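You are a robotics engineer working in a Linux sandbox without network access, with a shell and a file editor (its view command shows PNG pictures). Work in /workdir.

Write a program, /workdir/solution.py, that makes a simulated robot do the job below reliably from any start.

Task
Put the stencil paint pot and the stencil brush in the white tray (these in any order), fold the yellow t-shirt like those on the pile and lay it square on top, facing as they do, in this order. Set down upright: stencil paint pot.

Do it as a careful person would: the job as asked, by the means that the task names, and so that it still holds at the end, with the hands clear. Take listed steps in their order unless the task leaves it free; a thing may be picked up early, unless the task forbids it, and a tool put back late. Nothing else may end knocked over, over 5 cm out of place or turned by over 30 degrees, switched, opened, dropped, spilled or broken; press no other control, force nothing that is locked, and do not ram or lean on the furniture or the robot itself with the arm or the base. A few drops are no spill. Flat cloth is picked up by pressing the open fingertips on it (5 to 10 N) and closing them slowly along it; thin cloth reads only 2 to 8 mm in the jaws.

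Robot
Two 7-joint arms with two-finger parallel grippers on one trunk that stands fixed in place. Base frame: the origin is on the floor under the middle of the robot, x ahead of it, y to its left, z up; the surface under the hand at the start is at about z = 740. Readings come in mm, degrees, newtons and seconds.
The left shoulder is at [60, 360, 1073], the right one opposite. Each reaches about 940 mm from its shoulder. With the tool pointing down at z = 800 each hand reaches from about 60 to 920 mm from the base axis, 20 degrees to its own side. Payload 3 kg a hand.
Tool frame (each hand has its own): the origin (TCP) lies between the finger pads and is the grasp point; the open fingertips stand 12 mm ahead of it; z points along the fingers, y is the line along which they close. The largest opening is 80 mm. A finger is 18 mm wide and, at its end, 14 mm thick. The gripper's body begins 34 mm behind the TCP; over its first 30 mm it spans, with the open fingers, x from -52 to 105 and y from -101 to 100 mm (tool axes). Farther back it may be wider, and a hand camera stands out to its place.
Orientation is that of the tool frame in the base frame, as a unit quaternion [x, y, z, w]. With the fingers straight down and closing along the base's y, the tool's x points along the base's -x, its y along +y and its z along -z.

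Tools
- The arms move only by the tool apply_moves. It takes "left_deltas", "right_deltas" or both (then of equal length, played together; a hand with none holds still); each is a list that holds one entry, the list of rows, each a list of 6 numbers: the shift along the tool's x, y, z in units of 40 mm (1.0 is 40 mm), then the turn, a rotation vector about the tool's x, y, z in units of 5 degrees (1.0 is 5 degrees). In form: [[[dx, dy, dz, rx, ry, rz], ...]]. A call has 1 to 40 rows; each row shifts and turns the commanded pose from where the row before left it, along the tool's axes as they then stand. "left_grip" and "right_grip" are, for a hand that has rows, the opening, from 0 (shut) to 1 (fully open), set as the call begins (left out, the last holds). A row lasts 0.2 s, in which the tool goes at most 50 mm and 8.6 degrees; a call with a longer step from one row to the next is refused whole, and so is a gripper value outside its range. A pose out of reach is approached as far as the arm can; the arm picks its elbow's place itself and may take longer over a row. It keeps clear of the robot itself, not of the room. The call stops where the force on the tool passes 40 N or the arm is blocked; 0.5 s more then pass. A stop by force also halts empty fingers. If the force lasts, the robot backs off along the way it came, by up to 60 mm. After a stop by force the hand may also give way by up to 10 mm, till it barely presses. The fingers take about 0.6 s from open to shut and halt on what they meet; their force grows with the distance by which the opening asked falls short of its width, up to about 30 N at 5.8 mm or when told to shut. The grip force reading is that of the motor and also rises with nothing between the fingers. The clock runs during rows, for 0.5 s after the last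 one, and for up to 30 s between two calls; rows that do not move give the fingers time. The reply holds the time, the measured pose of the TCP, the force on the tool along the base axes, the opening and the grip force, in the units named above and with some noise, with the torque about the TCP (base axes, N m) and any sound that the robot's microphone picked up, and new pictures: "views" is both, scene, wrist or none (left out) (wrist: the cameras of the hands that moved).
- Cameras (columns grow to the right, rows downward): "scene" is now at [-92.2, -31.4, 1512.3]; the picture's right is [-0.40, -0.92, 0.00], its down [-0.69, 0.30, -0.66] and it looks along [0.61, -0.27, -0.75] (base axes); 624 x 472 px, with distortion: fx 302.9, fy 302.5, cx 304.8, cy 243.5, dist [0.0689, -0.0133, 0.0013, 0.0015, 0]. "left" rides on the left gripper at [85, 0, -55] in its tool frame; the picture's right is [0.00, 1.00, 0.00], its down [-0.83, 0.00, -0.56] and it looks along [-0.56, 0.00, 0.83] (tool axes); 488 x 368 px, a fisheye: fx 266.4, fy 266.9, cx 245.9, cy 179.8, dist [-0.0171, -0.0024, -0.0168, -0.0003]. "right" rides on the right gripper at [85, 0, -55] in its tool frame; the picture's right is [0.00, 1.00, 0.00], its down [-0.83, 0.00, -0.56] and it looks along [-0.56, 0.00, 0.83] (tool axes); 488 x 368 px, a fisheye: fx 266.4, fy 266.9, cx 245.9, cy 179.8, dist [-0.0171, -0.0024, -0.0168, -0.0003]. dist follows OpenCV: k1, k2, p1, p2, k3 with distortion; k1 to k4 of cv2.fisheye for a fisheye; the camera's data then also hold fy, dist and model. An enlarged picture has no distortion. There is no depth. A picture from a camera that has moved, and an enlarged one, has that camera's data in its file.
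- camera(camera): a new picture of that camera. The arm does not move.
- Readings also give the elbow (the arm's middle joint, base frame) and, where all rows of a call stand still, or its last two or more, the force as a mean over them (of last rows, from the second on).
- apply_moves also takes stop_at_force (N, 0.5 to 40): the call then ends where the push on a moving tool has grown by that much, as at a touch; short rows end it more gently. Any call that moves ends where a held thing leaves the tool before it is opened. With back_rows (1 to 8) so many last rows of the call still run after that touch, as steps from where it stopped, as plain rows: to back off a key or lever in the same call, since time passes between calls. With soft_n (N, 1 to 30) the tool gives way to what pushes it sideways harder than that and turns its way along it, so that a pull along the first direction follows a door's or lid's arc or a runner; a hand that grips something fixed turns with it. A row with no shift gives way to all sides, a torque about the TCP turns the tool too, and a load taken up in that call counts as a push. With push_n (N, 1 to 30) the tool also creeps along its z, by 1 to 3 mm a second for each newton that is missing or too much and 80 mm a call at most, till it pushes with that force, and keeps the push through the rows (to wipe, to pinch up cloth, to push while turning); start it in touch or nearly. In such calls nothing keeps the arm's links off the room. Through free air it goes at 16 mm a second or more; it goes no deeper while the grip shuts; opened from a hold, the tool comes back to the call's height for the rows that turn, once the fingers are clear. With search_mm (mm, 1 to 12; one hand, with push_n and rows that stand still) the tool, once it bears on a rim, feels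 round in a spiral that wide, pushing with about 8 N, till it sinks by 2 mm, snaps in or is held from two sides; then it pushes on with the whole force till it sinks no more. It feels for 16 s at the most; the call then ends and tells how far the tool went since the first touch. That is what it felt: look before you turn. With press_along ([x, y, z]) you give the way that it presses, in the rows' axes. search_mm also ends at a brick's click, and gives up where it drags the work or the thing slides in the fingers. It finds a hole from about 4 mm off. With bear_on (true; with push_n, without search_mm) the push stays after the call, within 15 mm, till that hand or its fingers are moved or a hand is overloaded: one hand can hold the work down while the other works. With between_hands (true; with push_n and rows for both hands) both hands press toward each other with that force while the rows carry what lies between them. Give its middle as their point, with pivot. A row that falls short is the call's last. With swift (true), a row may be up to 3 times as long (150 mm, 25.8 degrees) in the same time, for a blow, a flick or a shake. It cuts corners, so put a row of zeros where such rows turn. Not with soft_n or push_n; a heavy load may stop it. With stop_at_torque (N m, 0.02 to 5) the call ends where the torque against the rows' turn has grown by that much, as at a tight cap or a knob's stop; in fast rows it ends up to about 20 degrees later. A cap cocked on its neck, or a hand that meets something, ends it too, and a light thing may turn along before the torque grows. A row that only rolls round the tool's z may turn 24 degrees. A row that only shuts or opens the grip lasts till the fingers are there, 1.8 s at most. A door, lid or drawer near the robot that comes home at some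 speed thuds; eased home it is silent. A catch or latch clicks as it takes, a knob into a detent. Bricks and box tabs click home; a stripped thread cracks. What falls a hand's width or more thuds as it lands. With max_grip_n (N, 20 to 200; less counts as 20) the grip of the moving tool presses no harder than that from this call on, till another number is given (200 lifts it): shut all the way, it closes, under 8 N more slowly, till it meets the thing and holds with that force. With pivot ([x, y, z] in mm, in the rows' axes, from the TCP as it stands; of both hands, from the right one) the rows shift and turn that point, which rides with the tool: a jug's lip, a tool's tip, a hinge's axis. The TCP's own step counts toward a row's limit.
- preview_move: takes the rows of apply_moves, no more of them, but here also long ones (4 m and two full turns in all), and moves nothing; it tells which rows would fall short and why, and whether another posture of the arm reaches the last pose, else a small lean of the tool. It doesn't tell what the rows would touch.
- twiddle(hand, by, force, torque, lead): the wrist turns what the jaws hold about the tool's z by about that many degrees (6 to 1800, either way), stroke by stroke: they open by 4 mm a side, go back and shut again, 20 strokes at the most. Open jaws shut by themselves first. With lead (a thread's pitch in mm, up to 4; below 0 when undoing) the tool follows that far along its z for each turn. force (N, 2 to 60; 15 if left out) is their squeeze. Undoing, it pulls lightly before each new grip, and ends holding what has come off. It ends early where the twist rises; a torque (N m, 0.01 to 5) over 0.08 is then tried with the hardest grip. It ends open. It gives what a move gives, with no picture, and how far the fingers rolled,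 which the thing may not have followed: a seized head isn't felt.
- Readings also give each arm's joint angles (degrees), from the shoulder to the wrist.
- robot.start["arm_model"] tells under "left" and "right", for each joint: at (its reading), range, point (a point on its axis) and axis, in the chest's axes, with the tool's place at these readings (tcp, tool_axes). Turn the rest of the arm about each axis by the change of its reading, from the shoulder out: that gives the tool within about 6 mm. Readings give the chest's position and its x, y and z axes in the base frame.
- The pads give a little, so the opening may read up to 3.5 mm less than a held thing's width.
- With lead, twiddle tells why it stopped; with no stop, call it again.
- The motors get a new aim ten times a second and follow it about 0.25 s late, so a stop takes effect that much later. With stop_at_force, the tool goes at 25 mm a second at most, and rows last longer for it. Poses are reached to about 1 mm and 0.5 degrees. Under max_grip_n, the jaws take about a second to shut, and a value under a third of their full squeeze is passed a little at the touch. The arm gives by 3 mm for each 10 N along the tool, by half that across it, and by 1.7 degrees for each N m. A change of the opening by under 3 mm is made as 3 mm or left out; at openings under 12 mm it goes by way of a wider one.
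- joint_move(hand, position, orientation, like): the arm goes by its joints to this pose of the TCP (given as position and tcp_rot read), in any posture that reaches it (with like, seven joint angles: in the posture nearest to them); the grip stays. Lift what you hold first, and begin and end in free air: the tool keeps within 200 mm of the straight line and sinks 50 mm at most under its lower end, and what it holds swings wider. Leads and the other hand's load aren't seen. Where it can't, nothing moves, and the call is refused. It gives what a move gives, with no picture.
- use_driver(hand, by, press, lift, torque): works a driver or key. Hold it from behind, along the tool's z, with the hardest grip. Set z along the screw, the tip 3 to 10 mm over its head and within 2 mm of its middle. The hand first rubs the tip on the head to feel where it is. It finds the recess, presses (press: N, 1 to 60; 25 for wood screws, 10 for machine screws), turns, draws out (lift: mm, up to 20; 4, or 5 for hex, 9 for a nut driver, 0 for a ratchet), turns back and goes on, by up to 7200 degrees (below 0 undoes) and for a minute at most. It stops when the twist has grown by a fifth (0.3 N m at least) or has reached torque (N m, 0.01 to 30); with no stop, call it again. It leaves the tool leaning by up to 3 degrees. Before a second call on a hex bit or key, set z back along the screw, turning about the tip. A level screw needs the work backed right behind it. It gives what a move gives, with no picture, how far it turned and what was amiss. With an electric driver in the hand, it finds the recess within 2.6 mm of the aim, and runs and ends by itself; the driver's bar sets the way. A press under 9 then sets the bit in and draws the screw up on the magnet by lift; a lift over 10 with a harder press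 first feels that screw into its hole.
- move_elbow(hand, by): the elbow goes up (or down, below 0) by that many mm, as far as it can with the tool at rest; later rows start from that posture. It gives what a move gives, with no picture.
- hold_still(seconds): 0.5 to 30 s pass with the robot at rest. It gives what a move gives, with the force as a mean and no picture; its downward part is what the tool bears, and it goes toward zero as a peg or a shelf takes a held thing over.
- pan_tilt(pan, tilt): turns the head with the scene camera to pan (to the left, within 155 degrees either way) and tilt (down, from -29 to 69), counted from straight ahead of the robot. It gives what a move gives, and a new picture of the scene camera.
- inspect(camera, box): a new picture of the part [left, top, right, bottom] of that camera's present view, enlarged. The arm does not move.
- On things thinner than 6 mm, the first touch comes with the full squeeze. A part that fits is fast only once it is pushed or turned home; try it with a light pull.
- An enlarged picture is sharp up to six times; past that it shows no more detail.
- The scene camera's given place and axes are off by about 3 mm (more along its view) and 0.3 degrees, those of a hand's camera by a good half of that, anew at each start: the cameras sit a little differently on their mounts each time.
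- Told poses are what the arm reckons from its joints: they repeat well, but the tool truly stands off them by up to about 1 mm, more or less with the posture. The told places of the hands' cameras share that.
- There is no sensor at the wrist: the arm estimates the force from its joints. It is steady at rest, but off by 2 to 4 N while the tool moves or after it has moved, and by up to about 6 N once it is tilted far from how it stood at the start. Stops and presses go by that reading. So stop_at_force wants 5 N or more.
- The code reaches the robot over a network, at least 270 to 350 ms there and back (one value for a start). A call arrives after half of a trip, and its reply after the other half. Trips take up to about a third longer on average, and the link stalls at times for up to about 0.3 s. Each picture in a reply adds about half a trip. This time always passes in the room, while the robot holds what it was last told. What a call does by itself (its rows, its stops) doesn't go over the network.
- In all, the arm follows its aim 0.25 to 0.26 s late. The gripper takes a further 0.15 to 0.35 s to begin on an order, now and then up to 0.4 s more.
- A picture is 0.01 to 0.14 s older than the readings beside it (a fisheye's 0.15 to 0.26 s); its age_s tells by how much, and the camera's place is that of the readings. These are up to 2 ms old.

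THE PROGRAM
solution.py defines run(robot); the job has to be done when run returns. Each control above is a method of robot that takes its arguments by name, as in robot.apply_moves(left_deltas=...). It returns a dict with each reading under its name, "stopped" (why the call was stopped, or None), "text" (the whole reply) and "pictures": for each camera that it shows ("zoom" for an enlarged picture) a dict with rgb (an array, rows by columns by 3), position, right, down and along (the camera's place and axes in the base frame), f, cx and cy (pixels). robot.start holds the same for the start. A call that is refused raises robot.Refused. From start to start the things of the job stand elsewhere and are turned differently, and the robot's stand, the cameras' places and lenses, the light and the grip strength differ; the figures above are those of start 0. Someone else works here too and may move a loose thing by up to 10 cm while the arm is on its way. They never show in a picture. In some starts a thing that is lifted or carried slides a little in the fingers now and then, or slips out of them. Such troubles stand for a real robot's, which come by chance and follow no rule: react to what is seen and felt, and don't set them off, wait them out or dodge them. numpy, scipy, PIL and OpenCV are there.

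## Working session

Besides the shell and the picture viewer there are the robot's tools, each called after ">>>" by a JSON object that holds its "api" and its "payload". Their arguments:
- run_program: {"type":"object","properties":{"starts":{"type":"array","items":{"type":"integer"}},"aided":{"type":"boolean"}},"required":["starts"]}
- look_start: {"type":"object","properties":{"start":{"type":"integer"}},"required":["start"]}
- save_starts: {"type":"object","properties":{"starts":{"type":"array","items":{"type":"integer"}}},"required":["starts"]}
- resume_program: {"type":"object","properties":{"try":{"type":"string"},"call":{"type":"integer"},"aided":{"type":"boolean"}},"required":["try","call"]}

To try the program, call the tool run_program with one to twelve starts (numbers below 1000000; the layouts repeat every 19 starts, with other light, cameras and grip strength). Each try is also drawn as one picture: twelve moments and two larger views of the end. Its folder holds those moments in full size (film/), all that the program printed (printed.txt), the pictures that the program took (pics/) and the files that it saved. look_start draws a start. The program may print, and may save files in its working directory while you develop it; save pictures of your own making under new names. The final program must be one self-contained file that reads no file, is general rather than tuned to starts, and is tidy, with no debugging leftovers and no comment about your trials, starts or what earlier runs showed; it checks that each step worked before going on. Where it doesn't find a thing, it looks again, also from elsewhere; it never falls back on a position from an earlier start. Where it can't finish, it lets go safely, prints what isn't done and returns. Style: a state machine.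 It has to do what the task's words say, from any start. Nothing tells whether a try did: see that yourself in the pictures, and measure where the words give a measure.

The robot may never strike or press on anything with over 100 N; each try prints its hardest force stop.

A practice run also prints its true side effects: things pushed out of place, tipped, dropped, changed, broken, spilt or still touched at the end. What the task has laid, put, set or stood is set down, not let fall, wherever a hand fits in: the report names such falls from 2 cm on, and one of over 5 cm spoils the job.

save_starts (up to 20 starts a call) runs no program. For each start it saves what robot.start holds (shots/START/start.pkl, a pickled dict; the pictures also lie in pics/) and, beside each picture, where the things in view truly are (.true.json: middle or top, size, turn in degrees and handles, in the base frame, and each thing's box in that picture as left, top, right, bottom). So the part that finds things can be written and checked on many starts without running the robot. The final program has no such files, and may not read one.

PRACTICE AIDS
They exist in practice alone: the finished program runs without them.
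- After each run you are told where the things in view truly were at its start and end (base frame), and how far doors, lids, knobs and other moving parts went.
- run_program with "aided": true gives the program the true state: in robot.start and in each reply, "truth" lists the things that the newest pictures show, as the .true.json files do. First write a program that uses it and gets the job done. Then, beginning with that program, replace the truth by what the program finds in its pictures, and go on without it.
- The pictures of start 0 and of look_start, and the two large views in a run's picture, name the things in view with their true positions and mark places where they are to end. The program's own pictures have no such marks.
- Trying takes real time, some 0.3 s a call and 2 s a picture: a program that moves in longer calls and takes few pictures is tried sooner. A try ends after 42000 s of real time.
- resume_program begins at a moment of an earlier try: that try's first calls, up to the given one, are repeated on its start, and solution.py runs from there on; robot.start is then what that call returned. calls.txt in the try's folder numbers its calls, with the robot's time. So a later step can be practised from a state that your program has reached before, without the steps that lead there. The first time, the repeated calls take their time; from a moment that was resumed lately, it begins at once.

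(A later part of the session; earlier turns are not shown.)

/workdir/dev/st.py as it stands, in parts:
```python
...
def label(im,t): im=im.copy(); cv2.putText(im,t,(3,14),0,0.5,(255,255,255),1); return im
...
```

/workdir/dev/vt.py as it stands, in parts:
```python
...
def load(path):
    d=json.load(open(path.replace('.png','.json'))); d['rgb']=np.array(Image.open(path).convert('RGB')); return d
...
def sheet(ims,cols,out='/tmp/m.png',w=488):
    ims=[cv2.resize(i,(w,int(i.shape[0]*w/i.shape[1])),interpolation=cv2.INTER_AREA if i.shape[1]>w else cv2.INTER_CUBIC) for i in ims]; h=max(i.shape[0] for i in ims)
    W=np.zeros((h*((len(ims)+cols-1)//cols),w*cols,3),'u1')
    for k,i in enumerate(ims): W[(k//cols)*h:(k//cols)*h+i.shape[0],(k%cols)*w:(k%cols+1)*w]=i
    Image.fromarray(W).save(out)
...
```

```bash
cd /workdir/dev; cat mock.py mk.sh vt.py st.py sum.sh t11.py t10.py lay.py; ls ../runs/015_start79 ../runs/015_start79/pics; cat ../runs/015_start79/log.txt | cut -c1-330
```

```text
"""Kinematic stand-in for the robot: follows rows, checks limits, draws flat pictures."""
import sys, os, pickle, copy, numpy as np, cv2, runpy
from scipy.spatial.transform import Rotation as Rot
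sys.path.insert(0,'/workdir/dev')
import kin, vt
from lay import L
class Refused(Exception): pass
class Mock:
    Refused = Refused
    def __init__(s, k):
        s.start = pickle.load(open(f'/workdir/shots/{k%19}/start.pkl','rb')); s.T = copy.deepcopy(L[k%19])
        s.T.setdefault('folded yellow t-shirt1', dict(name='folded yellow t-shirt', centre=[650,-700,771], yaw=-90))
        s.start['truth'] = list(s.T.values()); s.st = {k: v for k, v in s.start.items() if k != 'pictures'}
        s.p = {h: np.array(s.st[h+'_position'], float) for h in vt.HANDS}; s.R = {h: Rot.from_quat(s.st[h+'_tcp_rot']).as_matrix() for h in vt.HANDS}
        s.q = {h: s.st[h+'_joint angles'] for h in vt.HANDS}; s.n = 0; s.held = {}; s.stage = 0
        s.shirt = vt.tframe(s.T['yellow t-shirt']).place(vt.SHIRT); s.scene = s.start['pictures']['scene']; s.flower = None
        s.pos = {n: np.array(s.T[n]['centre'][:2]+[740.]) for n in ('stencil brush', 'stencil paint pot')}
    def pic(s, c):
        p = dict(s.scene if c == 'scene' else s.start['pictures'][c])
        if c != 'scene':
            R = s.R[c]; p.update(position=s.p[c]+R@[85,0,-55], right=R@[0,1,0], down=R@[-.829,0,-.559], along=R@[-.559,0,.829])
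        im = np.zeros_like(p['rgb']); im[:] = (150,140,120); p['rgb'] = im; v = vt.View.__new__(vt.View); v.picture = p; v.position = np.array(p['position'])
        def fill(P3, col, hull=False):
            a, b = v.project(P3); ok = a > -900; q = np.stack([a, b], -1)[ok]
            if len(q) < 3: return
            q = (q*16).astype('i4'); cv2.fillPoly(im, [cv2.convexHull(q) if hull else q], col, shift=4)
        def poly(c, z): return vt.at_height(vt.along_outline(c)[0], z)
        for x in range(230, 1130, 100):
            for y in range(-1100, 500, 100): fill(poly([(x,y+102),(x+102,y+102),(x+102,y),(x,y)], 740), (70,105,95))
        fill(poly(s.shirt, 743), (180,150,45))
        t = s.T['folded yellow t-shirt1']; F = vt.Frame(t['centre'][:2], t['yaw']+90); c_ = F.place(vt.folded(*vt.FOLDED))
        fill(poly(c_, 762), (180,150,45)); ring = np.array([vt.heading(a) for a in range(0, 360, 15)])
        fill(vt.at_height(F(-60, 0)+40*ring, 782), (170,55,60))
        t = s.T['white tray']; c_ = vt.Frame(t['centre'][:2], t['yaw']).place(vt.rectangle(vt.TRAY)); fill(np.r_[poly(c_, 741), poly(c_, 780)], (190,180,162), True)
        for n, r, h, col in (('stencil brush', 13, 84, (150,105,65)), ('stencil paint pot', 21, 52, (160,45,45))):
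            q = s.pos[n]; fill(np.r_[vt.at_height(q[:2]+r*ring, q[2]), vt.at_height(q[:2]+r*ring, q[2]+h)], col, True)
        return p
    def reply(s, cams=()):
        s.n += 1
        for h in vt.HANDS: s.st.update({h+'_position': s.p[h].round(1).tolist(), h+'_tcp_rot': Rot.from_matrix(s.R[h]).as_quat().tolist(), h+'_joint angles': np.round(s.q[h]).tolist()})
        for n in s.pos: s.T[n]['centre'][:2] = s.pos[n][:2].tolist()
        return dict(s.st, stopped=None, text='', pictures={c: s.pic(c) for c in cams}, truth=list(s.T.values()))
    def pan_tilt(s, pan, tilt):
        a = np.r_[np.cos(np.radians(tilt))*vt.heading(pan), -np.sin(np.radians(tilt))]; r = np.r_[vt.heading(pan-90), 0]
        s.scene = dict(s.scene, along=a, right=r, down=np.cross(a, r)); return s.reply(['scene'])
    def camera(s, camera): return s.reply([camera])
    def joint_move(s, hand, position, orientation, like):
        s.p[hand] = np.array(position, float); s.R[hand] = Rot.from_quat(orientation).as_matrix(); old = np.round(s.q[hand])
        s.q[hand], e = kin.ik(hand, like, s.p[hand], s.R[hand], it=100); s.st['t'] += 2
        if os.environ.get('V'): print('joint_move', s.n+1, hand, old, np.round(s.q[hand]), 'err %.0f' % e)
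        return s.reply()
    def hold_still(s, seconds): return s.reply()
    def inspect(s, camera, box): return s.reply()
    def release(s, h):
        w = s.held.pop(h, None)
        if w != 'cloth' or 'cloth' in s.held.values(): return
        s.stage += 1; l, r = s.p['left'][:2], s.p['right'][:2]; P = s.prog
        if s.stage == 1: s.G = vt.Frame(l, vt.bearing(r-l)).moved(-18, 62); s.shirt = s.G.place(P['one_side_folded'](88, 90))
        if s.stage == 2: s.shirt = s.G.place(P['both_sides_folded'](185, 190, 0))
        if s.stage == 3: s.K = s.G.moved(448-115, 0); s.shirt = s.K.place(P['folded'](229, 189))
        if s.stage >= 4:
            d = s.K.local(s.grabbed); end = abs(d[0]) > abs(d[1]); way = vt.bearing(r-s.grabbed)
            s.K = vt.Frame(r-(105 if end else 88)*vt.heading(way), way+(180 if end else 90)); s.shirt = s.K.place(P['folded'](229, 189))
            s.T['yellow t-shirt'].update(centre=[*s.K(0, 0), 790], neck=[*s.K(100, 0), 790])
    def apply_moves(s, views='none', **k):
        hs = [h for h in vt.HANDS if h+'_deltas' in k]
        assert len({len(k[h+'_deltas'][0]) for h in hs}) == 1 and 1 <= len(k[hs[0]+'_deltas'][0]) <= 40
        for h in hs:
            g = k.get(h+'_grip')
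            if g is not None:
                assert 0 <= g <= 1; s.st[h+'_finger_gap'] = 80*g
                if g > 0: s.release(h)
                else:
                    s.held[h] = next((n for n in s.pos if np.linalg.norm(s.pos[n][:2]-s.p[h][:2]) < 15), 'cloth')
                    s.st[h+'_finger_gap'] = {'cloth': 4.0, 'stencil brush': 23, 'stencil paint pot': 41.6}[s.held[h]]
            p0 = s.p[h].copy(); R0 = s.R[h].copy()
            if g == 0: s.grabbed = p0[:2]
            for row in k[h+'_deltas'][0]:
                assert all(type(x) is float for x in row); row = np.array(row)
                assert np.linalg.norm(row[:3])*40 <= 50 and np.linalg.norm(row[3:])*5 <= 8.6, row
                s.p[h] = s.p[h]+s.R[h]@row[:3]*40; s.R[h] = s.R[h]@Rot.from_rotvec(np.radians(row[3:]*5)).as_matrix()
                s.q[h], e = kin.ik(h, s.q[h], s.p[h], s.R[h])
                if e > 2 or abs(s.q[h][4]) > 100: print('MOCK call', s.n+1, h, s.p[h].round(), 'err %.0f' % e, np.round(s.q[h]))
            if s.held.get(h) in s.pos: s.pos[s.held[h]] += s.p[h]-p0
            if 'push_n' in k and h not in s.held and s.stage == 0: s.shirt = s.shirt+(s.p[h]-p0)[:2]
            if 'push_n' in k and h not in s.held and s.stage >= 3 and h == 'right':
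                turn = vt.wrap(vt.bearing(s.R[h][:2, 0])-vt.bearing(R0[:2, 0])); s.K = vt.Frame(s.p[h][:2]+vt.Frame((0, 0), turn).place(s.K.origin-p0[:2]), s.K.angle+turn); s.shirt = s.K.place(s.prog['folded'](229, 189))
        if os.environ.get('V') == '2': print(s.n+1, *[(s.p[h].round(), np.round(s.q[h])) for h in hs])
        s.st['t'] += 0.2*len(k[hs[0]+'_deltas'][0])+0.8
        if s.stage == 2 and len(s.held) == 2 and s.p['left'][2] > 850 and not hasattr(s, 'dragged'):
            s.dragged = 1; s.G = s.G.moved(-110, 0); s.shirt = s.shirt-110*s.G.u
        return s.reply({'none': [], 'scene': ['scene'], 'wrist': hs, 'both': ['scene']+hs}[views])
if __name__ == '__main__':
    for k in map(int, sys.argv[1:]):
        d = f'/tmp/mock/x_start{k}'; os.makedirs(d, exist_ok=True); os.chdir(d)
        m = Mock(k); m.prog = runpy.run_path('/workdir/solution.py'); m.prog['run'](m); print('start', k, 'calls', m.n, 't %.0f' % m.st['t'])
#!/bin/bash
# mock on the given starts, two at a time
cd /workdir; printf '%s\n' "$@" | xargs -P2 -I{} sh -c 'OMP_NUM_THREADS=1 OPENBLAS_NUM_THREADS=1 python3 dev/mock.py {} > /tmp/mock_{}.txt 2>&1'
for k in "$@"; do cut -c1-170 /tmp/mock_$k.txt | awk '/^MOCK/{n++; if(n<3)print; next}{print $0 (n?" mock lines " n:""); n=0}'; done
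import json,glob,sys,time
from PIL import Image
src=''.join(open(f'/workdir/dev/{n}.py').read() for n in ('p0_head','p1_arms','p2_see','p3_find','p4_fold'))
exec(src)
def load(path):
    d=json.load(open(path.replace('.png','.json'))); d['rgb']=np.array(Image.open(path).convert('RGB')); return d
def view(path): return View(load(path), on_hand=('left.png' in path or 'right.png' in path))
def labels(v):
    o=np.zeros(v.clear.shape+(3,),'u1')
    for n,c in (('seen',(90,90,90)),('table',(0,110,110)),('yellow',(255,220,0)),('wood',(170,90,30)),('red',(255,0,0)),('white',(255,255,255))): o[v.masks[n]>0]=c
    return o
def draw(v,pts,z,im=None,c=(255,0,255)):
    im=v.picture['rgb'].copy() if im is None else im
    a,b=v.project(at_height(pts,z) if np.shape(pts)[-1]==2 else pts)
    for x,y in zip(a.ravel(),b.ravel()): cv2.circle(im,(int(round(x)),int(round(y))),1,c,-1)
    return im
def sheet(ims,cols,out='/tmp/m.png',w=488):
    ims=[cv2.resize(i,(w,int(i.shape[0]*w/i.shape[1])),interpolation=cv2.INTER_AREA if i.shape[1]>w else cv2.INTER_CUBIC) for i in ims]; h=max(i.shape[0] for i in ims)
    W=np.zeros((h*((len(ims)+cols-1)//cols),w*cols,3),'u1')
    for k,i in enumerate(ims): W[(k//cols)*h:(k//cols)*h+i.shape[0],(k%cols)*w:(k%cols+1)*w]=i
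    Image.fromarray(W).save(out)
def tframe(t):
    c = np.array(t['own_corners'])[:, :2]; h = (c[0]+c[1])/2
    return Frame(h, bearing(np.array(t['neck'][:2])-h))
from vt import *
import re
def ortho(paths,F,u0,u1,v0,v1,z,res=1.0):
    vs=[view(p) for p in paths]
    U,Vv=np.meshgrid(np.arange(u1,u0,-res),np.arange(v1,v0,-res),indexing='ij'); P=at_height(F(U,Vv),z)
    out=np.zeros(U.shape+(3,),'u1'); best=np.zeros(U.shape)
    for v in vs:
        a,b=v.project(P); w=v.weight(P)*(v.sample('seen',P)>0.5)
        im=cv2.remap(v.picture['rgb'],a.astype('f4'),b.astype('f4'),cv2.INTER_CUBIC); im=np.clip(im*(165/np.percentile(v.picture['rgb'][...,1],90)),0,255).astype('u1')
        out[w>best]=im[w>best]; best=np.maximum(best,w)
    return out
def fits(d):
    o={}
    for l in open(d+'/log.txt'):
        m=re.match(r'(?:FIT )?(\w+) \[ *(\S+) +(\S+?) *\] (\S+)',l)
        if m and (l.startswith('FIT') or l.startswith('pile')): o[m[1]]=Frame((float(m[2]),float(m[3])),float(m[4]))
    return o
def label(im,t): im=im.copy(); cv2.putText(im,t,(3,14),0,0.5,(255,255,255),1); return im
def outline(im,corners,u1,v1,res=1.0):
    cv2.polylines(im,[np.array([((v1-v)/res,(u1-u)/res) for u,v in corners]).round().astype('i4')],True,(255,0,255),1); return im
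#!/bin/bash
r=$1; shift
for s in "$@"; do echo "== $s $(grep 'variant carry' /workdir/runs/${r}_start$s/log.txt | cut -c15-)"; grep -E '^OFF|NOTE|again|FIT (package|B)' /workdir/runs/${r}_start$s/log.txt | sed -E 's/array//g; s/FIT (\w+) \[[^]]*\] \S+/\1/; s/PIC \w+ \S+//' | cut -c1-130 | tr '\n' ';' | sed -E 's/ +/ /g';  grep pinched /workdir/runs/${r}_start$s/log.txt | sed -E 's/.*gap ([0-9.]+).*gap ([0-9.]+).*/\1,\2/' | tr '\n' ' '; echo; done
from st import *
ims=[]
for s in sys.argv[2:]:
    d=f'/workdir/runs/{sys.argv[1]}_start{s}'; Z=sorted(glob.glob(d+'/pics/*_zoom.png')); R=sorted(glob.glob(d+'/pics/*_right.png')); f=fits(d)
    row=[label(cv2.resize(load(z)['rgb'],(250,250),interpolation=cv2.INTER_AREA)[::-1,::-1].copy(),s) for z in Z[-6:]]
    row=[np.zeros((250,250,3),'u1')]*(6-len(row))+row
    ims+=row+[outline(ortho([R[-2]],f['pile'],-150,150,-150,150,795,1.0),rectangle(FOLDED),150,150), load(R[-1])['rgb'][20:320,94:394][::-1,::-1].copy()]
sheet(ims,8,w=250)
from st import *
ims=[]
for run,ss in (('013',(38,41,43,44,47,50,51,52,53,54,55,56)),('011',(35,37)),('012',(54,41))):
  for s in ss:
    d=f'/workdir/runs/{run}_start{s}'; f=fits(d)
    if 'A' not in f: print(d,'no A'); continue
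    S=sorted(glob.glob(d+'/pics/*_scene.png')); k=[i for i,p in enumerate(S) if not os.path.exists(p.replace('scene','left')) and i>1][0] if 0 else None
    import os
    idx=[i for i,p in enumerate(S) if i>1 and not os.path.exists(p.replace('scene','left'))][0]
    p=S[idx+1]
    im=ortho([p.replace('scene','left'),p.replace('scene','right')],f['A'],-30,480,-120,290,744,1.6)
    outline(im,one_side_folded(90,90),480,290,1.6)
    ims.append(label(im,f'{run} {s}'))
sheet(ims,6,w=300)
import json,glob,numpy as np
L={}
for s in range(19):
    T={}
    fs=glob.glob(f'/workdir/shots/{s}/pics/*.true.json')
    for f in fs:
        for t in json.load(open(f))['things']:
            k=t['name']+(str(int(t['centre'][2]>760)) if 'folded' in t['name'] else ''); T[k]=t
    for f in glob.glob(f'/workdir/runs/007_start{s+19}/truth_pile.json'):
        for k,t in json.load(open(f)).items(): T.setdefault(k,t)
    L[s]=T
if __name__=='__main__':
  for s,T in L.items():
    g=lambda k:(T[k]['centre'][:2],T[k].get('yaw')) if k in T else None
    sh=T.get('yellow t-shirt'); c=np.array(sh['own_corners'])[:,:2]; h=(c[0]+c[1])/2; d=np.array(sh['neck'][:2])-h
    print(s,'tray',g('white tray'),'pile',g('folded yellow t-shirt1'),'hem',h,round(np.degrees(np.arctan2(d[1],d[0]))),'pot',g('stencil paint pot') and g('stencil paint pot')[0],'brush',g('stencil brush') and g('stencil brush')[0])
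for s,(c,y) in {12:((708,-666),-77),13:((607,-716),-113),14:((534,-635),-62),15:((689,-690),-73),16:((618,-662),-105),17:((684,-656),-72)}.items():
    L[s].setdefault('folded yellow t-shirt1',dict(name='folded yellow t-shirt',centre=[*c,771],yaw=y))
../runs/015_start79:
calls.txt
film
film.png
log.txt
pics
printed.txt
solution.py

../runs/015_start79/pics:
000_left.json
000_left.png
000_right.json
000_right.png
000_scene.json
000_scene.png
001_scene.json
001_scene.png
002_left.json
002_left.png
002_right.json
002_right.png
002_scene.json
002_scene.png
003_right.json
003_right.png
006_left.json
006_left.png
012_left.json
012_left.png
012_scene.json
012_scene.png
013_left.json
013_left.png
020_left.json
020_left.png
020_scene.json
020_scene.png
026_left.json
026_left.png
026_right.json
026_right.png
026_scene.json
026_scene.png
027_left.json
027_left.png
027_right.json
027_right.png
033_scene.json
033_scene.png
037_left.json
037_left.png
037_right.json
037_right.png
037_scene.json
037_scene.png
042_left.json
042_left.png
042_right.json
042_right.png
042_scene.json
042_scene.png
043_left.json
043_left.png
043_right.json
043_right.png
047_left.json
047_left.png
047_right.json
047_right.png
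047_scene.json
047_scene.png
052_left.json
052_left.png
052_right.json
052_right.png
052_scene.json
052_scene.png
053_left.json
053_left.png
053_right.json
053_right.png
053_scene.json
053_scene.png
058_left.json
058_left.png
058_right.json
058_right.png
058_scene.json
058_scene.png
067_left.json
067_left.png
067_right.json
067_right.png
073_right.json
073_right.png
074_left.json
074_left.png
076_zoom.json
076_zoom.png
077_right.json
077_right.png
080_left.json
080_left.png
081_zoom.json
081_zoom.png
082_right.json
082_right.png
083_left.json
083_left.png
084_zoom.json
084_zoom.png
085_right.json
085_right.png
087_left.json
087_left.png
088_zoom.json
088_zoom.png
089_right.json
089_right.png
090_left.json
090_left.png
091_zoom.json
091_zoom.png
094_right.json
094_right.png
096_left.json
096_left.png
097_zoom.json
097_zoom.png
098_right.json
098_right.png
start t 0.0 wall 0 None | l [ 631.  186. 1006.   -0.    0.    0.] F0.0 gap 80.0 q [11. 12.  6. -2. 55.] | r [ 587. -297. 1081.    0.    0.    0.] F0.0 gap 80.0 q [ 6. -3.  1.  0. 62.]
< truncated lines 321-336 >
...0.5 gap 70.2 q [12. 11. 25. -8. 36.] | r [ 570. -479. 1100.   -0.   -0.    0.] F-0.5 gap 44.9 q [ -3.  -5. -10.  -1.  65.]
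      shirt {'centre': [678.0, -316.0, 742.0], 'top_z': 749.0, 'own_corners': [[430.0, -176.0, 742.0], [466.0, -507.0, 742.0], [820.0, -554.0, 743.0], [764.0, -53.0, 743.0]], 'lies_open': 1.0, 'neck': [880.0, -294.0, 742.0]}
put t 35.0 wall 71 None | l [830.  82. 930. -71.   8.  -3.] F1.1 gap 54.8 q [ 12.  58.  15. -14.  62.] | r [ 571. -479. 1100.   -0.   -0.    0.] F-0.9 gap 44.9 q [ -3.  -5. -10.  -1.  65.]
      shirt {'centre': [678.0, -316.0, 742.0], 'top_z': 749.0, 'own_corners': [[430.0, -176.0, 742.0], [466.0, -507.0, 742.0], [820.0, -554.0, 743.0], [764.0, -53.0, 743.0]], 'lies_open': 1.0, 'neck': [880.0, -294.0, 742.0]}
slide (array([ 470.53999707, -341.01790768]), array([-19.85827159,  -2.37677293]))
slid t 41.3 wall 149 None | l [ 540.  210. 1000.    0.    0.   -0.] F0.0 gap 60.0 q [ 8. -2. 10.  1. 50.] | r [ 451. -343.  755.    7.   -0.    0.] F3.9 gap 60.0 q [ 3. 21.  0.  1.  5.]
      shirt {'centre': [661.0, -318.0, 742.0], 'top_z': 748.0, 'own_corners': [[413.0, -178.0, 742.0], [449.0, -509.0, 742.0], [804.0, -554.0, 742.0], [748.0, -57.0, 743.0]], 'lies_open': 1.0, 'neck': [862.0, -296.0, 742.0]}
survey t 45.2 wall 184 None | l [ 540.  211. 1100.    0.    0.    0.] F-1.3 gap 44.9 q [ 8. -9.  9.  2. 64.] | r [ 571. -480. 1100.   -0.   -0.    0.] F0.2 gap 44.9 q [-5. -5. -8. -1. 65.]
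      shirt {'centre': [661.0, -318.0, 742.0], 'top_z': 748.0, 'own_corners': [[413.0, -178.0, 742.0], [449.0, -509.0, 742.0], [804.0, -554.0, 742.0], [748.0, -57.0, 743.0]], 'lies_open': 1.0, 'neck': [862.0, -296.0, 742.0]}
FIT shirt [ 429. -345.] 6.7 [] agree 1.00
lay [370.  30.] -55.0
down t 54.1 wall 214 None | l [ 435. -248.  756.    7.    0.    0.] F2.4 gap 44.9 q [ 46.  56.  16. -19.  44.] | r [ 819. -203.  756.  187.    0.    0.] F0.1 gap 44.9 q [  0.  70.  20. -22.  57.]
      shirt {'centre': [661.0, -318.0, 742.0], 'top_z': 748.0, 'own_corners': [[413.0, -178.0, 742.0], [449.0, -509.0, 742.0], [804.0, -554.0, 742.0], [748.0, -57.0, 743.0]], 'lies_open': 1.0, 'neck': [862.0, -296.0, 742.0]}
pressed t 55.6 wall 269 None | l [ 436. -248.  755.    7.    0.   -0.] F6.3 gap 44.9 q [ 46.  56.  16. -19.  44.] | r [ 820. -203.  754.  187.    0.    0.] F6.0 gap 44.9 q [  0.  70.  20. -23.  56.]
      shirt {'centre': [662.0, -318.0, 742.0], 'top_z': 748.0, 'own_corners': [[413.0, -178.0, 742.0], [449.0, -509.0, 742.0], [804.0, -554.0, 742.0], [749.0, -57.0, 742.0]], 'lies_open': 1.0, 'neck': [863.0, -296.0, 742.0]}
pinched t 62.1 wall 503 None | l [ 436. -249.  755.    7.    0.   -0.] F7.3 gap 5.2 q [ 46.  56.  15. -19.  44.] | r [ 821. -203.  754.  187.    1.    0.] F7.8 gap 4.6 q [  0.  70.  20. -23.  56.]
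      shirt {'centre': [661.0, -309.0, 743.0], 'top_z': 764.0, 'own_corners': [[415.0, -203.0, 742.0], [447.0, -489.0, 742.0], [800.0, -538.0, 742.0], [760.0, -73.0, 743.0]], 'lies_open': 0.96, 'neck': [861.0, -278.0, 742.0]}
hanging t 68.7 wall 826 None | l [ 599.  166. 1135.  -55.   -0.    0.] F0.4 gap 4.9 q [ 9.  3. 11. -1. 72.] | r [ 818. -150. 1132.  125.   11.    3.] F-0.3 gap 4.3 q [  6.  43.  18. -13.  77.]
      shirt {'centre': [727.0, -6.0, 1009.0], 'top_z': 1139.0, 'own_corners': [[602.0, 187.0, 1084.0], [610.0, 199.0, 886.0], [774.0, -101.0, 788.0], [814.0, -93.0, 988.0]], 'lies_open': 0.15, 'neck': [842.0, -168.0, 1036.0]}
laid t 74.3 wall 926 None | l [329. -22. 766. -55.  10.   7.] F1.2 gap 4.9 q [ 48.  25.   5. -43.  21.] | r [ 548. -332.  766.  125.    7.    7.] F-0.6 gap 4.3 q [-19.  28.  18. -10.   6.]
      shirt {'centre': [538.0, -136.0, 746.0], 'top_z': 769.0, 'own_corners': [[359.0, 18.0, 753.0], [504.0, 123.0, 742.0], [744.0, -100.0, 741.0], [635.0, -218.0, 747.0]], 'lies_open': 0.74, 'neck': [630.0, -313.0, 743.0]}
A done t 78.0 wall 983 None | l [ 440.   18. 1020.  -55.   -0.   -0.] F-0.1 gap 24.9 q [24. -3. 18.  1. 53.] | r [ 634. -261. 1020.  125.    0.    0.] F-0.8 gap 25.2 q [-18.  10.  29.  -6.  56.]
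      shirt {'centre': [538.0, -136.0, 745.0], 'top_z': 765.0, 'own_corners': [[364.0, 19.0, 747.0], [504.0, 123.0, 742.0], [744.0, -100.0, 741.0], [635.0, -218.0, 747.0]], 'lies_open': 0.75, 'neck': [632.0, -313.0, 742.0]}
FIT A [378.1  37.5] -56.1 [93.  80.9] agree 0.86
holds {'left': (16, np.float64(158.38692099740652)), 'right': (318, np.float64(226.00841181563374))} travel {'left': np.float64(95.71849683148878), 'right': np.float64(213.01682363126747)}
pressed t 83.5 wall 1054 None | l [520. 112. 755. -56.  -0.  -0.] F6.2 gap 41.8 q [ 20.  32.   7. -11.  19.] | r [ 743. -100.  755.  124.    0.   -0.] F7.0 gap 42.6 q [  6.  60.  20. -24.  48.]
      shirt {'centre': [538.0, -136.0, 745.0], 'top_z': 764.0, 'own_corners': [[364.0, 19.0, 747.0], [504.0, 121.0, 742.0], [745.0, -100.0, 741.0], [635.0, -218.0, 747.0]], 'lies_open': 0.74, 'neck': [632.0, -313.0, 742.0]}
pinched t 85.8 wall 1123 None | l [520. 112. 755. -56.   0.  -0.] F8.0 gap 2.3 q [ 20.  32.   7. -11.  19.] | r [ 743. -101.  756.  124.    0.   -0.] F6.8 gap 2.9 q [  6.  60.  20. -24.  48.]
      shirt {'centre': [545.0, -129.0, 744.0], 'top_z': 762.0, 'own_corners': [[378.0, 31.0, 748.0], [512.0, 126.0, 742.0], [746.0, -103.0, 741.0], [639.0, -213.0, 748.0]], 'lies_open': 0.75, 'neck': [633.0, -308.0, 742.0]}
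B mid t 89.0 wall 1200 None | l [475.  84. 806. -56.   0.   1.] F0.0 gap 2.3 q [ 24.  21.   9. -11.  22.] | r [ 647. -164.  862.  124.    1.    0.] F-1.5 gap 2.6 q [ -6.  31.  26. -20.  41.]
      shirt {'centre': [534.0, -136.0, 755.0], 'top_z': 868.0, 'own_corners': [[377.0, 31.0, 748.0], [467.0, 98.0, 793.0], [649.0, -167.0, 848.0], [639.0, -213.0, 747.0]], 'lies_open': 0.59, 'neck': [633.0, -308.0, 742.0]}
B over t 92.0 wall 1253 None | l [440.  59. 766. -56.  10.   7.] F1.9 gap 2.3 q [ 48.  26. -10. -33.  14.] | r [ 565. -218.  772.  124.    8.    6.] F-1.2 gap 2.6 q [ -7.  31.  17. -28.   7.]
      shirt {'centre': [524.0, -143.0, 747.0], 'top_z': 783.0, 'own_corners': [[377.0, 31.0, 748.0], [433.0, 74.0, 754.0], [570.0, -220.0, 759.0], [639.0, -213.0, 745.0]], 'lies_open': 0.54, 'neck': [633.0, -308.0, 742.0]}
B done t 97.3 wall 1365 None | l [ 410.   -0. 1021.  -56.    0.   -0.] F0.1 gap 25.2 q [44. -4.  1.  0. 52.] | r [ 599. -284. 1021.  124.    0.    0.] F0.0 gap 24.6 q [-36.   4.  44.  -3.  54.]
      shirt {'centre': [523.0, -143.0, 747.0], 'top_z': 779.0, 'own_corners': [[377.0, 31.0, 748.0], [426.0, 68.0, 754.0], [553.0, -222.0, 760.0], [639.0, -213.0, 745.0]], 'lies_open': 0.55, 'neck': [633.0, -308.0, 742.0]}
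FIT B [388.1  46.2] -55.5 [187.7 191.7   3.4] agree 0.93
variant hem 70 36 6 1
hem down t 103.8 wall 1389 None | l [ 449.   81.  760. -145.   -0.   -0.] F0.9 gap 36.2 q [ 12.  29.  18. -30.  17.] | r [333.  -0. 759.  35.   0.   0.] F-0.6 gap 35.7 q [ 13.  30.  31. -51.  20.]
      shirt {'centre': [523.0, -143.0, 747.0], 'top_z': 779.0, 'own_corners': [[377.0, 30.0, 748.0], [427.0, 68.0, 754.0], [553.0, -222.0, 760.0], [639.0, -213.0, 745.0]], 'lies_open': 0.55, 'neck': [633.0, -308.0, 742.0]}
pressed t 105.2 wall 1450 None | l [ 448.   81.  757. -145.   -0.   -0.] F3.0 gap 36.0 q [ 13.  29.  18. -30.  17.] | r [333.   0. 756.  35.   0.  -0.] F5.5 gap 35.7 q [ 14.  31.  30. -51.  20.]
      shirt {'centre': [523.0, -143.0, 747.0], 'top_z': 779.0, 'own_corners': [[377.0, 30.0, 748.0], [428.0, 68.0, 753.0], [553.0, -222.0, 760.0], [639.0, -213.0, 745.0]], 'lies_open': 0.55, 'neck': [633.0, -308.0, 742.0]}
pinched t 107.5 wall 1523 None | l [ 449.   80.  758. -145.   -0.   -0.] F6.7 gap 3.2 q [ 13.  29.  18. -30.  17.] | r [334.   0. 756.  35.   0.  -0.] F7.2 gap 2.6 q [ 14.  31.  30. -51.  20.]
      shirt {'centre': [517.0, -131.0, 747.0], 'top_z': 779.0, 'own_corners': [[365.0, 40.0, 751.0], [429.0, 72.0, 762.0], [547.0, -211.0, 759.0], [633.0, -200.0, 745.0]], 'lies_open': 0.54, 'neck': [628.0, -295.0, 742.0]}
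hem up t 111.6 wall 1645 None | l [ 515.  -12.  930. -146.   -0.    0.] F0.6 gap 3.2 q [-16.  31.  59. -34.  52.] | r [397. -94. 931.  35.  -0.   0.] F-1.1 gap 2.6 q [-16. -11.  56.  16.  38.]
      shirt {'centre': [486.0, -85.0, 780.0], 'top_z': 934.0, 'own_corners': [[441.0, -70.0, 928.0], [499.0, -27.0, 934.0], [492.0, -128.0, 759.0], [578.0, -117.0, 745.0]], 'lies_open': 0.31, 'neck': [574.0, -213.0, 742.0]}
FIT neck [331.3 150. ] -57.3 [] agree 0.66
drag [-117.7   12. ] -1.8
hem over t 115.3 wall 1721 None | l [ 617. -159.  780. -147.   -3.    7.] F0.2 gap 3.2 q [ 26.  75.  38. -42.  74.] | r [ 495. -238.  780.   33.   -5.    8.] F-0.4 gap 2.6 q [-28.  27.  36. -20.  20.]
      shirt {'centre': [512.0, -124.0, 753.0], 'top_z': 789.0, 'own_corners': [[540.0, -211.0, 776.0], [605.0, -176.0, 779.0], [494.0, -134.0, 759.0], [580.0, -120.0, 745.0]], 'lies_open': 0.27, 'neck': [575.0, -214.0, 742.0]}
hem done t 124.5 wall 1845 None | l [ 519.  330. 1049.  -85.    0.  -20.] F0.8 gap 16.2 q [-35. -15.  30.  32.  62.] | r [ 469. -158. 1010.   33.    0.   -0.] F-1.1 gap 15.7 q [-26. -18.  52.  18.  52.]
      shirt {'centre': [512.0, -124.0, 752.0], 'top_z': 790.0, 'own_corners': [[551.0, -225.0, 745.0], [614.0, -191.0, 750.0], [494.0, -133.0, 759.0], [580.0, -120.0, 745.0]], 'lies_open': 0.27, 'neck': [574.0, -214.0, 742.0]}
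FIT package [ 514.2 -131.9] -56.1 [217.3 189.2] agree 0.99
untwisted t 130.1 wall 1852 None | l [ 519.  331. 1048.  -85.    0.  -20.] F0.7 gap 16.2 q [ 16. -14. -18.  19.  57.] | r [ 469. -159. 1011.   33.    0.    0.] F0.9 gap 15.7 q [ 23. -11.   3.   1.  50.]
      shirt {'centre': [512.0, -124.0, 752.0], 'top_z': 790.0, 'own_corners': [[551.0, -225.0, 745.0], [614.0, -191.0, 750.0], [494.0, -133.0, 759.0], [580.0, -120.0, 745.0]], 'lies_open': 0.27, 'neck': [574.0, -214.0, 742.0]}
variant carry D 175 90 13 44 8
plan -49.6 [391.3 113. ] -24.4 (450, 70, 120) A1 [119.9 289.7] -92.3 h1 [113.7 135.3]
pressed t 135.8 wall 1936 None | l [ 519.  330. 1049.  -85.    0.  -20.] F0.6 gap 16.2 q [ 16. -14. -18.  19.  57.] | r [ 510. -108.  764.  -56.   -0.   -0.] F3.7 gap 80.0 q [27. 29.  2. -3. 19.]
      shirt {'centre': [512.0, -125.0, 751.0], 'top_z': 781.0, 'own_corners': [[551.0, -225.0, 745.0], [612.0, -190.0, 749.0], [495.0, -137.0, 748.0], [580.0, -119.0, 745.0]], 'lies_open': 0.27, 'neck': [574.0, -214.0, 742.0]}
shoved t 140.3 wall 2171 None | l [ 519.  330. 1049.  -85.    0.  -20.] F0.7 gap 16.2 q [ 16. -14. -18.  19.  57.] | r [376. 130. 762. -25.   0.   0.] F5.9 gap 80.0 q [ 49.  37.   8. -11.  26.]
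      shirt {'centre': [387.0, 117.0, 750.0], 'top_z': 780.0, 'own_corners': [[471.0, 51.0, 745.0], [505.0, 112.0, 749.0], [378.0, 97.0, 747.0], [442.0, 156.0, 745.0]], 'lies_open': 0.27, 'neck': [487.0, 71.0, 742.0]}
shove0 t 143.4 wall 2252 None | l [ 520.  330. 1050.  -85.   -0.  -20.] F0.7 gap 79.8 q [ 16. -13. -18.  19.  58.] | r [ 352.  115. 1025.   -2.    0.    0.] F-0.7 gap 80.0 q [42.  5. 16. -2. 55.]
      shirt {'centre': [387.0, 117.0, 751.0], 'top_z': 784.0, 'own_corners': [[471.0, 51.0, 745.0], [506.0, 111.0, 749.0], [378.0, 96.0, 751.0], [443.0, 156.0, 745.0]], 'lies_open': 0.28, 'neck': [487.0, 71.0, 742.0]}
untwisted t 143.4 wall 2252 None | l [ 520.  330. 1050.  -85.   -0.  -20.] F0.7 gap 79.8 q [ 16. -13. -18.  19.  58.] | r [ 352.  115. 1025.   -2.    0.    0.] F-0.7 gap 80.0 q [42.  5. 16. -2. 55.]
FIT shove0 [392.6 113.9] -24.9 [214.9 191.9] agree 0.93
PIC shove0 143.4 off [0.8 1.3] -0.5
pressed t 149.4 wall 2320 None | l [ 520.  330. 1050.  -85.   -0.  -20.] F0.6 gap 79.8 q [ 16. -13. -18.  19.  58.] | r [307. 153. 761.  65.   7.  -4.] F0.5 gap 44.1 q [ 50.  36.  14. -34.  30.]
      shirt {'centre': [387.0, 117.0, 751.0], 'top_z': 784.0, 'own_corners': [[471.0, 51.0, 745.0], [505.0, 111.0, 749.0], [378.0, 96.0, 751.0], [443.0, 156.0, 745.0]], 'lies_open': 0.28, 'neck': [487.0, 71.0, 742.0]}
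pinched t 151.9 wall 2499 None | l [ 520.  330. 1050.  -85.   -0.  -20.] F0.7 gap 79.8 q [ 16. -13. -18.  19.  58.] | r [307. 153. 758.  65.   7.  -4.] F6.4 gap 4.1 q [ 50.  37.  14. -34.  29.]
      shirt {'centre': [384.0, 118.0, 751.0], 'top_z': 783.0, 'own_corners': [[467.0, 51.0, 744.0], [500.0, 113.0, 748.0], [377.0, 97.0, 750.0], [442.0, 156.0, 745.0]], 'lies_open': 0.27, 'neck': [485.0, 71.0, 742.0]}
rolled t 157.2 wall 2785 None | l [ 520.  330. 1050.  -85.    0.  -20.] F0.7 gap 79.8 q [ 16. -13. -18.  19.  58.] | r [687. -22. 819.  65. -13.   6.] F-0.1 gap 3.8 q [ 9. 55. 23. -8. 63.]
      shirt {'centre': [625.0, 4.0, 776.0], 'top_z': 826.0, 'own_corners': [[615.0, -28.0, 744.0], [652.0, 25.0, 746.0], [597.0, -10.0, 773.0], [610.0, 72.0, 762.0]], 'lies_open': 0.17, 'neck': [628.0, -9.0, 742.0]}
tail [[102.0, 91.0], [87.0, 48.0], [63.0, -12.0], [44.0, -51.0], [35.0, -67.0], [30.0, -54.0], [-30.0, -9.0], [-70.0, -0.0], [-100.0, 0.0]]
corner t 167.3 wall 3315 None | l [ 520.  330. 1050.  -85.    0.  -20.] F0.3 gap 79.8 q [ 16. -13. -18.  19.  58.] | r [ 874. -689.  863.  -13.   33.    2.] F1.0 gap 3.8 q [-30.  70.  13.   8.  34.]
      shirt {'centre': [911.0, -645.0, 784.0], 'top_z': 874.0, 'own_corners': [[927.0, -557.0, 742.0], [989.0, -607.0, 749.0], [895.0, -628.0, 772.0], [975.0, -652.0, 765.0]], 'lies_open': 0.22, 'neck': [969.0, -556.0, 742.0]}
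round t 174.2 wall 3709 None | l [ 640.   62. 1141.  -79.    4.  -21.] F1.2 gap 79.8 q [27.  9. -4. 22. 60.] | r [ 817. -803.  862.  -52.   32.   -3.] F-0.7 gap 3.5 q [-35.  69.   7.  16.  33.]
      shirt {'centre': [875.0, -757.0, 796.0], 'top_z': 869.0, 'own_corners': [[912.0, -668.0, 755.0], [955.0, -737.0, 749.0], [874.0, -731.0, 803.0], [932.0, -777.0, 763.0]], 'lies_open': 0.23, 'neck': [944.0, -685.0, 742.0]}
mid t 177.7 wall 3936 None | l [ 640.   61. 1140.  -79.    4.  -21.] F1.4 gap 79.8 q [27. 10. -4. 22. 60.] | r [ 754. -742.  840.  -88.   15.    1.] F0.1 gap 3.5 q [-26.  55.  -5.  18.  42.]
      shirt {'centre': [840.0, -738.0, 796.0], 'top_z': 845.0, 'own_corners': [[921.0, -695.0, 758.0], [918.0, -775.0, 749.0], [847.0, -713.0, 795.0], [891.0, -792.0, 801.0]], 'lies_open': 0.24, 'neck': [931.0, -731.0, 742.0]}
laid t 180.8 wall 4113 None | l [ 640.   61. 1140.  -79.    4.  -21.] F1.4 gap 79.8 q [27. 10. -4. 22. 60.] | r [ 685. -732.  812.  -92.   15.   -1.] F0.7 gap 3.5 q [-28.  46.  -4.  20.  28.]
      shirt {'centre': [776.0, -733.0, 794.0], 'top_z': 829.0, 'own_corners': [[873.0, -697.0, 786.0], [872.0, -775.0, 791.0], [784.0, -709.0, 794.0], [820.0, -789.0, 804.0]], 'lies_open': 0.27, 'neck': [893.0, -733.0, 783.0]}
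end t 188.4 wall 4240 None | l [ 640.   61. 1140.  -79.    4.  -21.] F-0.3 gap 79.8 q [27. 10. -4. 22. 60.] | r [ 7.35e+02 -7.34e+02  1.05e+03 -2.00e+00  1.00e+00 -0.00e+00] F-0.5 gap 80.0 q [-30.  48.   2.  -2.  82.]
      shirt {'centre': [776.0, -733.0, 794.0], 'top_z': 819.0, 'own_corners': [[873.0, -696.0, 787.0], [872.0, -775.0, 791.0], [784.0, -709.0, 794.0], [821.0, -790.0, 804.0]], 'lies_open': 0.28, 'neck': [893.0, -733.0, 783.0]}
OFF [-3.8  1.6] 2.1 pile [array([-4., -2.]), array([ 6., -1.])]
```

```bash
cd /workdir/dev; rm -f /tmp/m.png; cat > t12.py <<'E'
from st import *
ims=[]
for s in (79,82,76,90,94,80,77,84,91):
    d=f'/workdir/runs/015_start{s}'; Z=sorted(glob.glob(d+'/pics/*_zoom.png')); R=sorted(glob.glob(d+'/pics/*_right.png'))
    r=[p for p in R if p<Z[0]][-1]
    ims+=[label(load(r)['rgb'],str(s)), cv2.resize(load(Z[0])['rgb'],(488,368),interpolation=cv2.INTER_AREA)[::-1,::-1].copy()]
sheet(ims,6,w=330)
E
python3 t12.py
```

```text
(no output)
```

View /tmp/m.png

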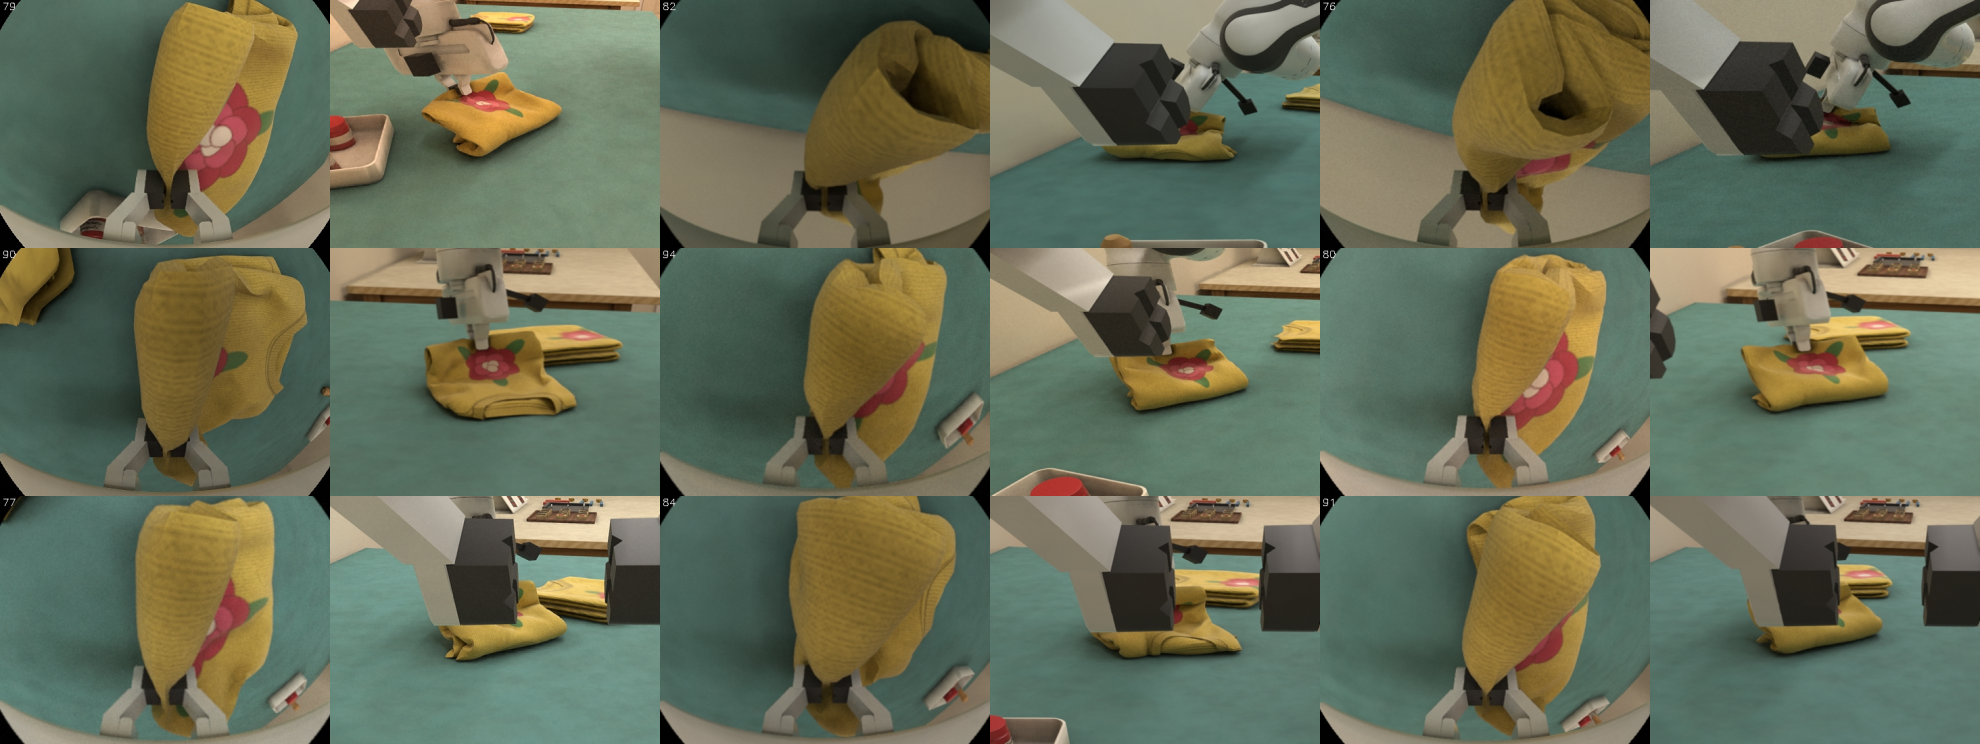

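```bash
cd /workdir/dev; sed -n '/# carry/,$p' e8.py | head -70; for s in 38 41 43 44 47 50 51 52 53 54 55 56; do echo $s $(grep 'variant carry' ../runs/013_start$s/log.txt); done; ls ../runs/013_start38/pics | grep png | tail -15
```

```text
        # carry
        mode, R, h, N = (('P', 0, 130, 4), ('P', 0, 130, 6), ('S', 0, 90, 4), ('T', 20, 170, 4), ('P', 0, 170, 3), ('P', 0, 90, 6),
                         ('T', 100, 130, 6), ('T', 100, 90, 3), ('S', 0, 170, 4), ('T', 20, 130, 5), ('T', 100, 170, 4), ('P', 0, 130, 8))[n]
        inset, opening = ((8, 50), (13, 44))[n % 2]; Q = pile
        m, back, turn, G0, hand, th, r, rad, dth = plan_tow(a, K, L, Q, tray, mode, R)
        log('variant carry', mode, R, h, N, inset, 'back', back, 'turn', turn, 'r', r, 'dth', dth)
        def zoom(p):
            v = View(a.call('camera', camera='left')['pictures']['left'], True); x, y = v.project(p); w = int(np.clip(266*210/length(p-v.position), 45, 130))
            x, y = int(np.clip(x, w, 487-w)), int(np.clip(y, w, 367-w)); a.call('inspect', camera='left', box=[x-w, y-w, x+w, y+w])
        def at(F, u, z, lean=0): return dict(right=pose(F(u, 0), z, F.angle+90, lean*F.u))
        F0 = K.moved(-L/2+inset, 0); F1 = G0.moved(AXLE-215-L+inset, 0)
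        a.move(at(F0, 0, 850), at(F0, 0, CLOTH_Z+10), grip=opening); s.pinch(['right'])
        a.move(at(F0, 0, 775), at(F1, 0, 790), at(F1, 15, TABLE+0.6*h), at(F1, 70, TABLE+0.9*h), at(F1, 150, TABLE+h, -5), at(F1, 250, TABLE+h, -10), step=25, views='wrist'); s.note('rolling'); zoom(at_height(F1(200, 0), 790))
        a.move(at(F1, 330, TABLE+0.9*h, -15), at(F1, L+215-inset, TABLE+85, -15), step=25, views='wrist'); s.note('rolled'); zoom(at_height(F1(330, 0), 770))
        way = []
        for p, t in zip(hand, th):
            F = Frame(p, t); gap = box_distance(Q, FOLDED, F(-20, np.linspace(-92, 92, 7)))
            z = np.interp(gap.min(), [25, 90], [PILE_TOP+80, TABLE+70]); way.append([F, z, gap.min()])
        far = np.r_[np.cumsum(length(np.diff(hand, axis=0))[::-1])[::-1], 0]
        keep = [0]
        for i in range(1, len(way)):
            way[i][1] = min(way[i][1], PILE_TOP+np.interp(far[i], [0, 30, 150], [28, 45, 80]))
            if far[keep[-1]]-far[i] > 17 or i == len(way)-1: keep.append(i)
        edge = next(i for i in keep if way[i][2] < -10); edge = max(edge, keep[1]); mid = max(next(i for i in keep if far[i] < (90 if mode != 'T' else 170)), edge)
        go = lambda lo, hi: [at(way[i][0], 0, way[i][1], -15) for i in keep if lo < i <= hi]
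        a.move(*go(0, edge), step=30, views='wrist'); s.note('at edge')
        a.move(dict(left=pose((600, 20), 1120, bearing(Q.origin-(600, 20)), 25*heading(bearing(Q.origin-(600, 20)))))); zoom(at_height(way[edge][0](-70, 0), 790))
        if mid > edge: a.move(*go(edge, mid), step=30, views='wrist')
        s.note('mid'); zoom(at_height(Q.origin, 800))
        a.move(*go(mid, 999), step=30, views='wrist'); s.note('laid'); zoom(at_height(Q.origin, 800))
        a.stay(['right'], grip=30); F = way[-1][0]
        a.move(at(F, 12, PILE_TOP+70, -10), at(F, 0, 950))
        def look(tag):
            a.move(dict(right=pose(Q(-50, 0), 1050, Q.angle)), views='wrist', grip=80); s.note(tag); zoom(at_height(Q.origin, 800))
            t = s.T['yellow t-shirt']; c = vec(*t['centre'][:2]); X = Frame(c, bearing(vec(*t['neck'][:2])-c)).moved(5, 0)
            log('OFF', tag, Q.local(X.origin), wrap(X.angle-Q.angle), 'pile', [s.T.get('folded yellow t-shirt'+i, {}).get(k_) for i in '10' for k_ in ('centre', 'yaw')]); return X
        def shove(X, Y):
            turn = wrap(Y.angle-X.angle); off = -a.outward('right', X.origin)*np.clip(a.radius('right', X.origin)-765, 0, 50); off = Frame((0, 0), X.angle+turn/2).local(off)
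            fr = [Frame(X.origin+t*(Y.origin-X.origin), X.angle+t*turn) for t in np.linspace(0, 1, 2+int(abs(turn)/15))]
            yaw = lambda F: F.angle-X.angle-turn+Q.angle
            a.move(*[dict(right=pose(fr[0].place(off), z, yaw(fr[0]))) for z in (900, PILE_TOP+36)], grip=70)
            a.stay(['right'], 4, push_n=N); s.note('pressed'); z = a.pose('right')[2]-0.3*N
            a.move(*[dict(right=pose(F.place(off), z, yaw(F))) for F in fr[1:]], step=10, push_n=N, views='wrist'); s.note('shoved')
            a.move(dict(right=raised(a.pose('right'), 80)))
        X = look('look1'); shove(X, Q if mode != 'T' or length(X.origin-Q.origin) > 12 or abs(wrap(X.angle-Q.angle)) > 6 else Q.moved(12, 0, 6))
        X = look('look2'); shove(X, Q); look('look3')
        a.move(dict(right=pose(Q(-200, 100), 930, Q.angle-25)), views='wrist')
def run(robot):
    import traceback
    try: Job(robot).run()
    except Exception as e: log(traceback.format_exc()); print('ERROR', repr(e)[:100])
38 variant carry P 0 130 4 8 back 0 turn 0 r 716.7 dth 0
41 variant carry P 0 130 6 13 back 0 turn 0 r 864.8 dth 0
43 variant carry P 0 170 3 8 back 120 turn 0 r 629.5 dth 0
44 variant carry S 0 90 4 8 back 0 turn 0 r 841.6 dth 10
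47 variant carry T 100 170 4 8 back 40 turn 20 r 816.9 dth -35
50 variant carry P 0 90 6 13 back 160 turn 0 r 791.8 dth 0
51 variant carry T 100 130 6 8 back 40 turn 30 r 856.2 dth -5
52 variant carry T 100 90 3 13 back 40 turn 0 r 659.9 dth -35
53 variant carry S 0 170 4 8 back 120 turn 0 r 769.6 dth -15
54 variant carry T 20 170 4 13 back 0 turn 0 r 761.2 dth -5
55 variant carry T 20 130 5 13 back 40 turn 30 r 793.4 dth -40
56 variant carry P 0 130 8 13 back 120 turn 0 r 587.7 dth 0
078_right.png
079_left.png
080_zoom.png
084_right.png
085_left.png
086_zoom.png
090_right.png
092_right.png
093_left.png
094_zoom.png
098_right.png
100_right.png
102_left.png
103_zoom.png
104_right.png
```

```bash
cd /workdir/dev; rm -f /tmp/m.png; cat > t12.py <<'E'
from st import *
ims=[]
for s,h in ((44,90),(50,90),(52,90),(38,130),(41,130),(51,130),(55,130),(56,130),(43,170),(47,170),(53,170),(54,170)):
    d=f'/workdir/runs/013_start{s}'; Z=sorted(glob.glob(d+'/pics/*_zoom.png')); R=sorted(glob.glob(d+'/pics/*_right.png'))
    r=[p for p in R if p<Z[1]][-1]
    ims+=[label(load(r)['rgb'],f'{s} h{h}'), cv2.resize(load(Z[1])['rgb'],(488,368),interpolation=cv2.INTER_AREA)[::-1,::-1].copy()]
sheet(ims,6,w=330)
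E
python3 t12.py
```

```text
(no output)
```

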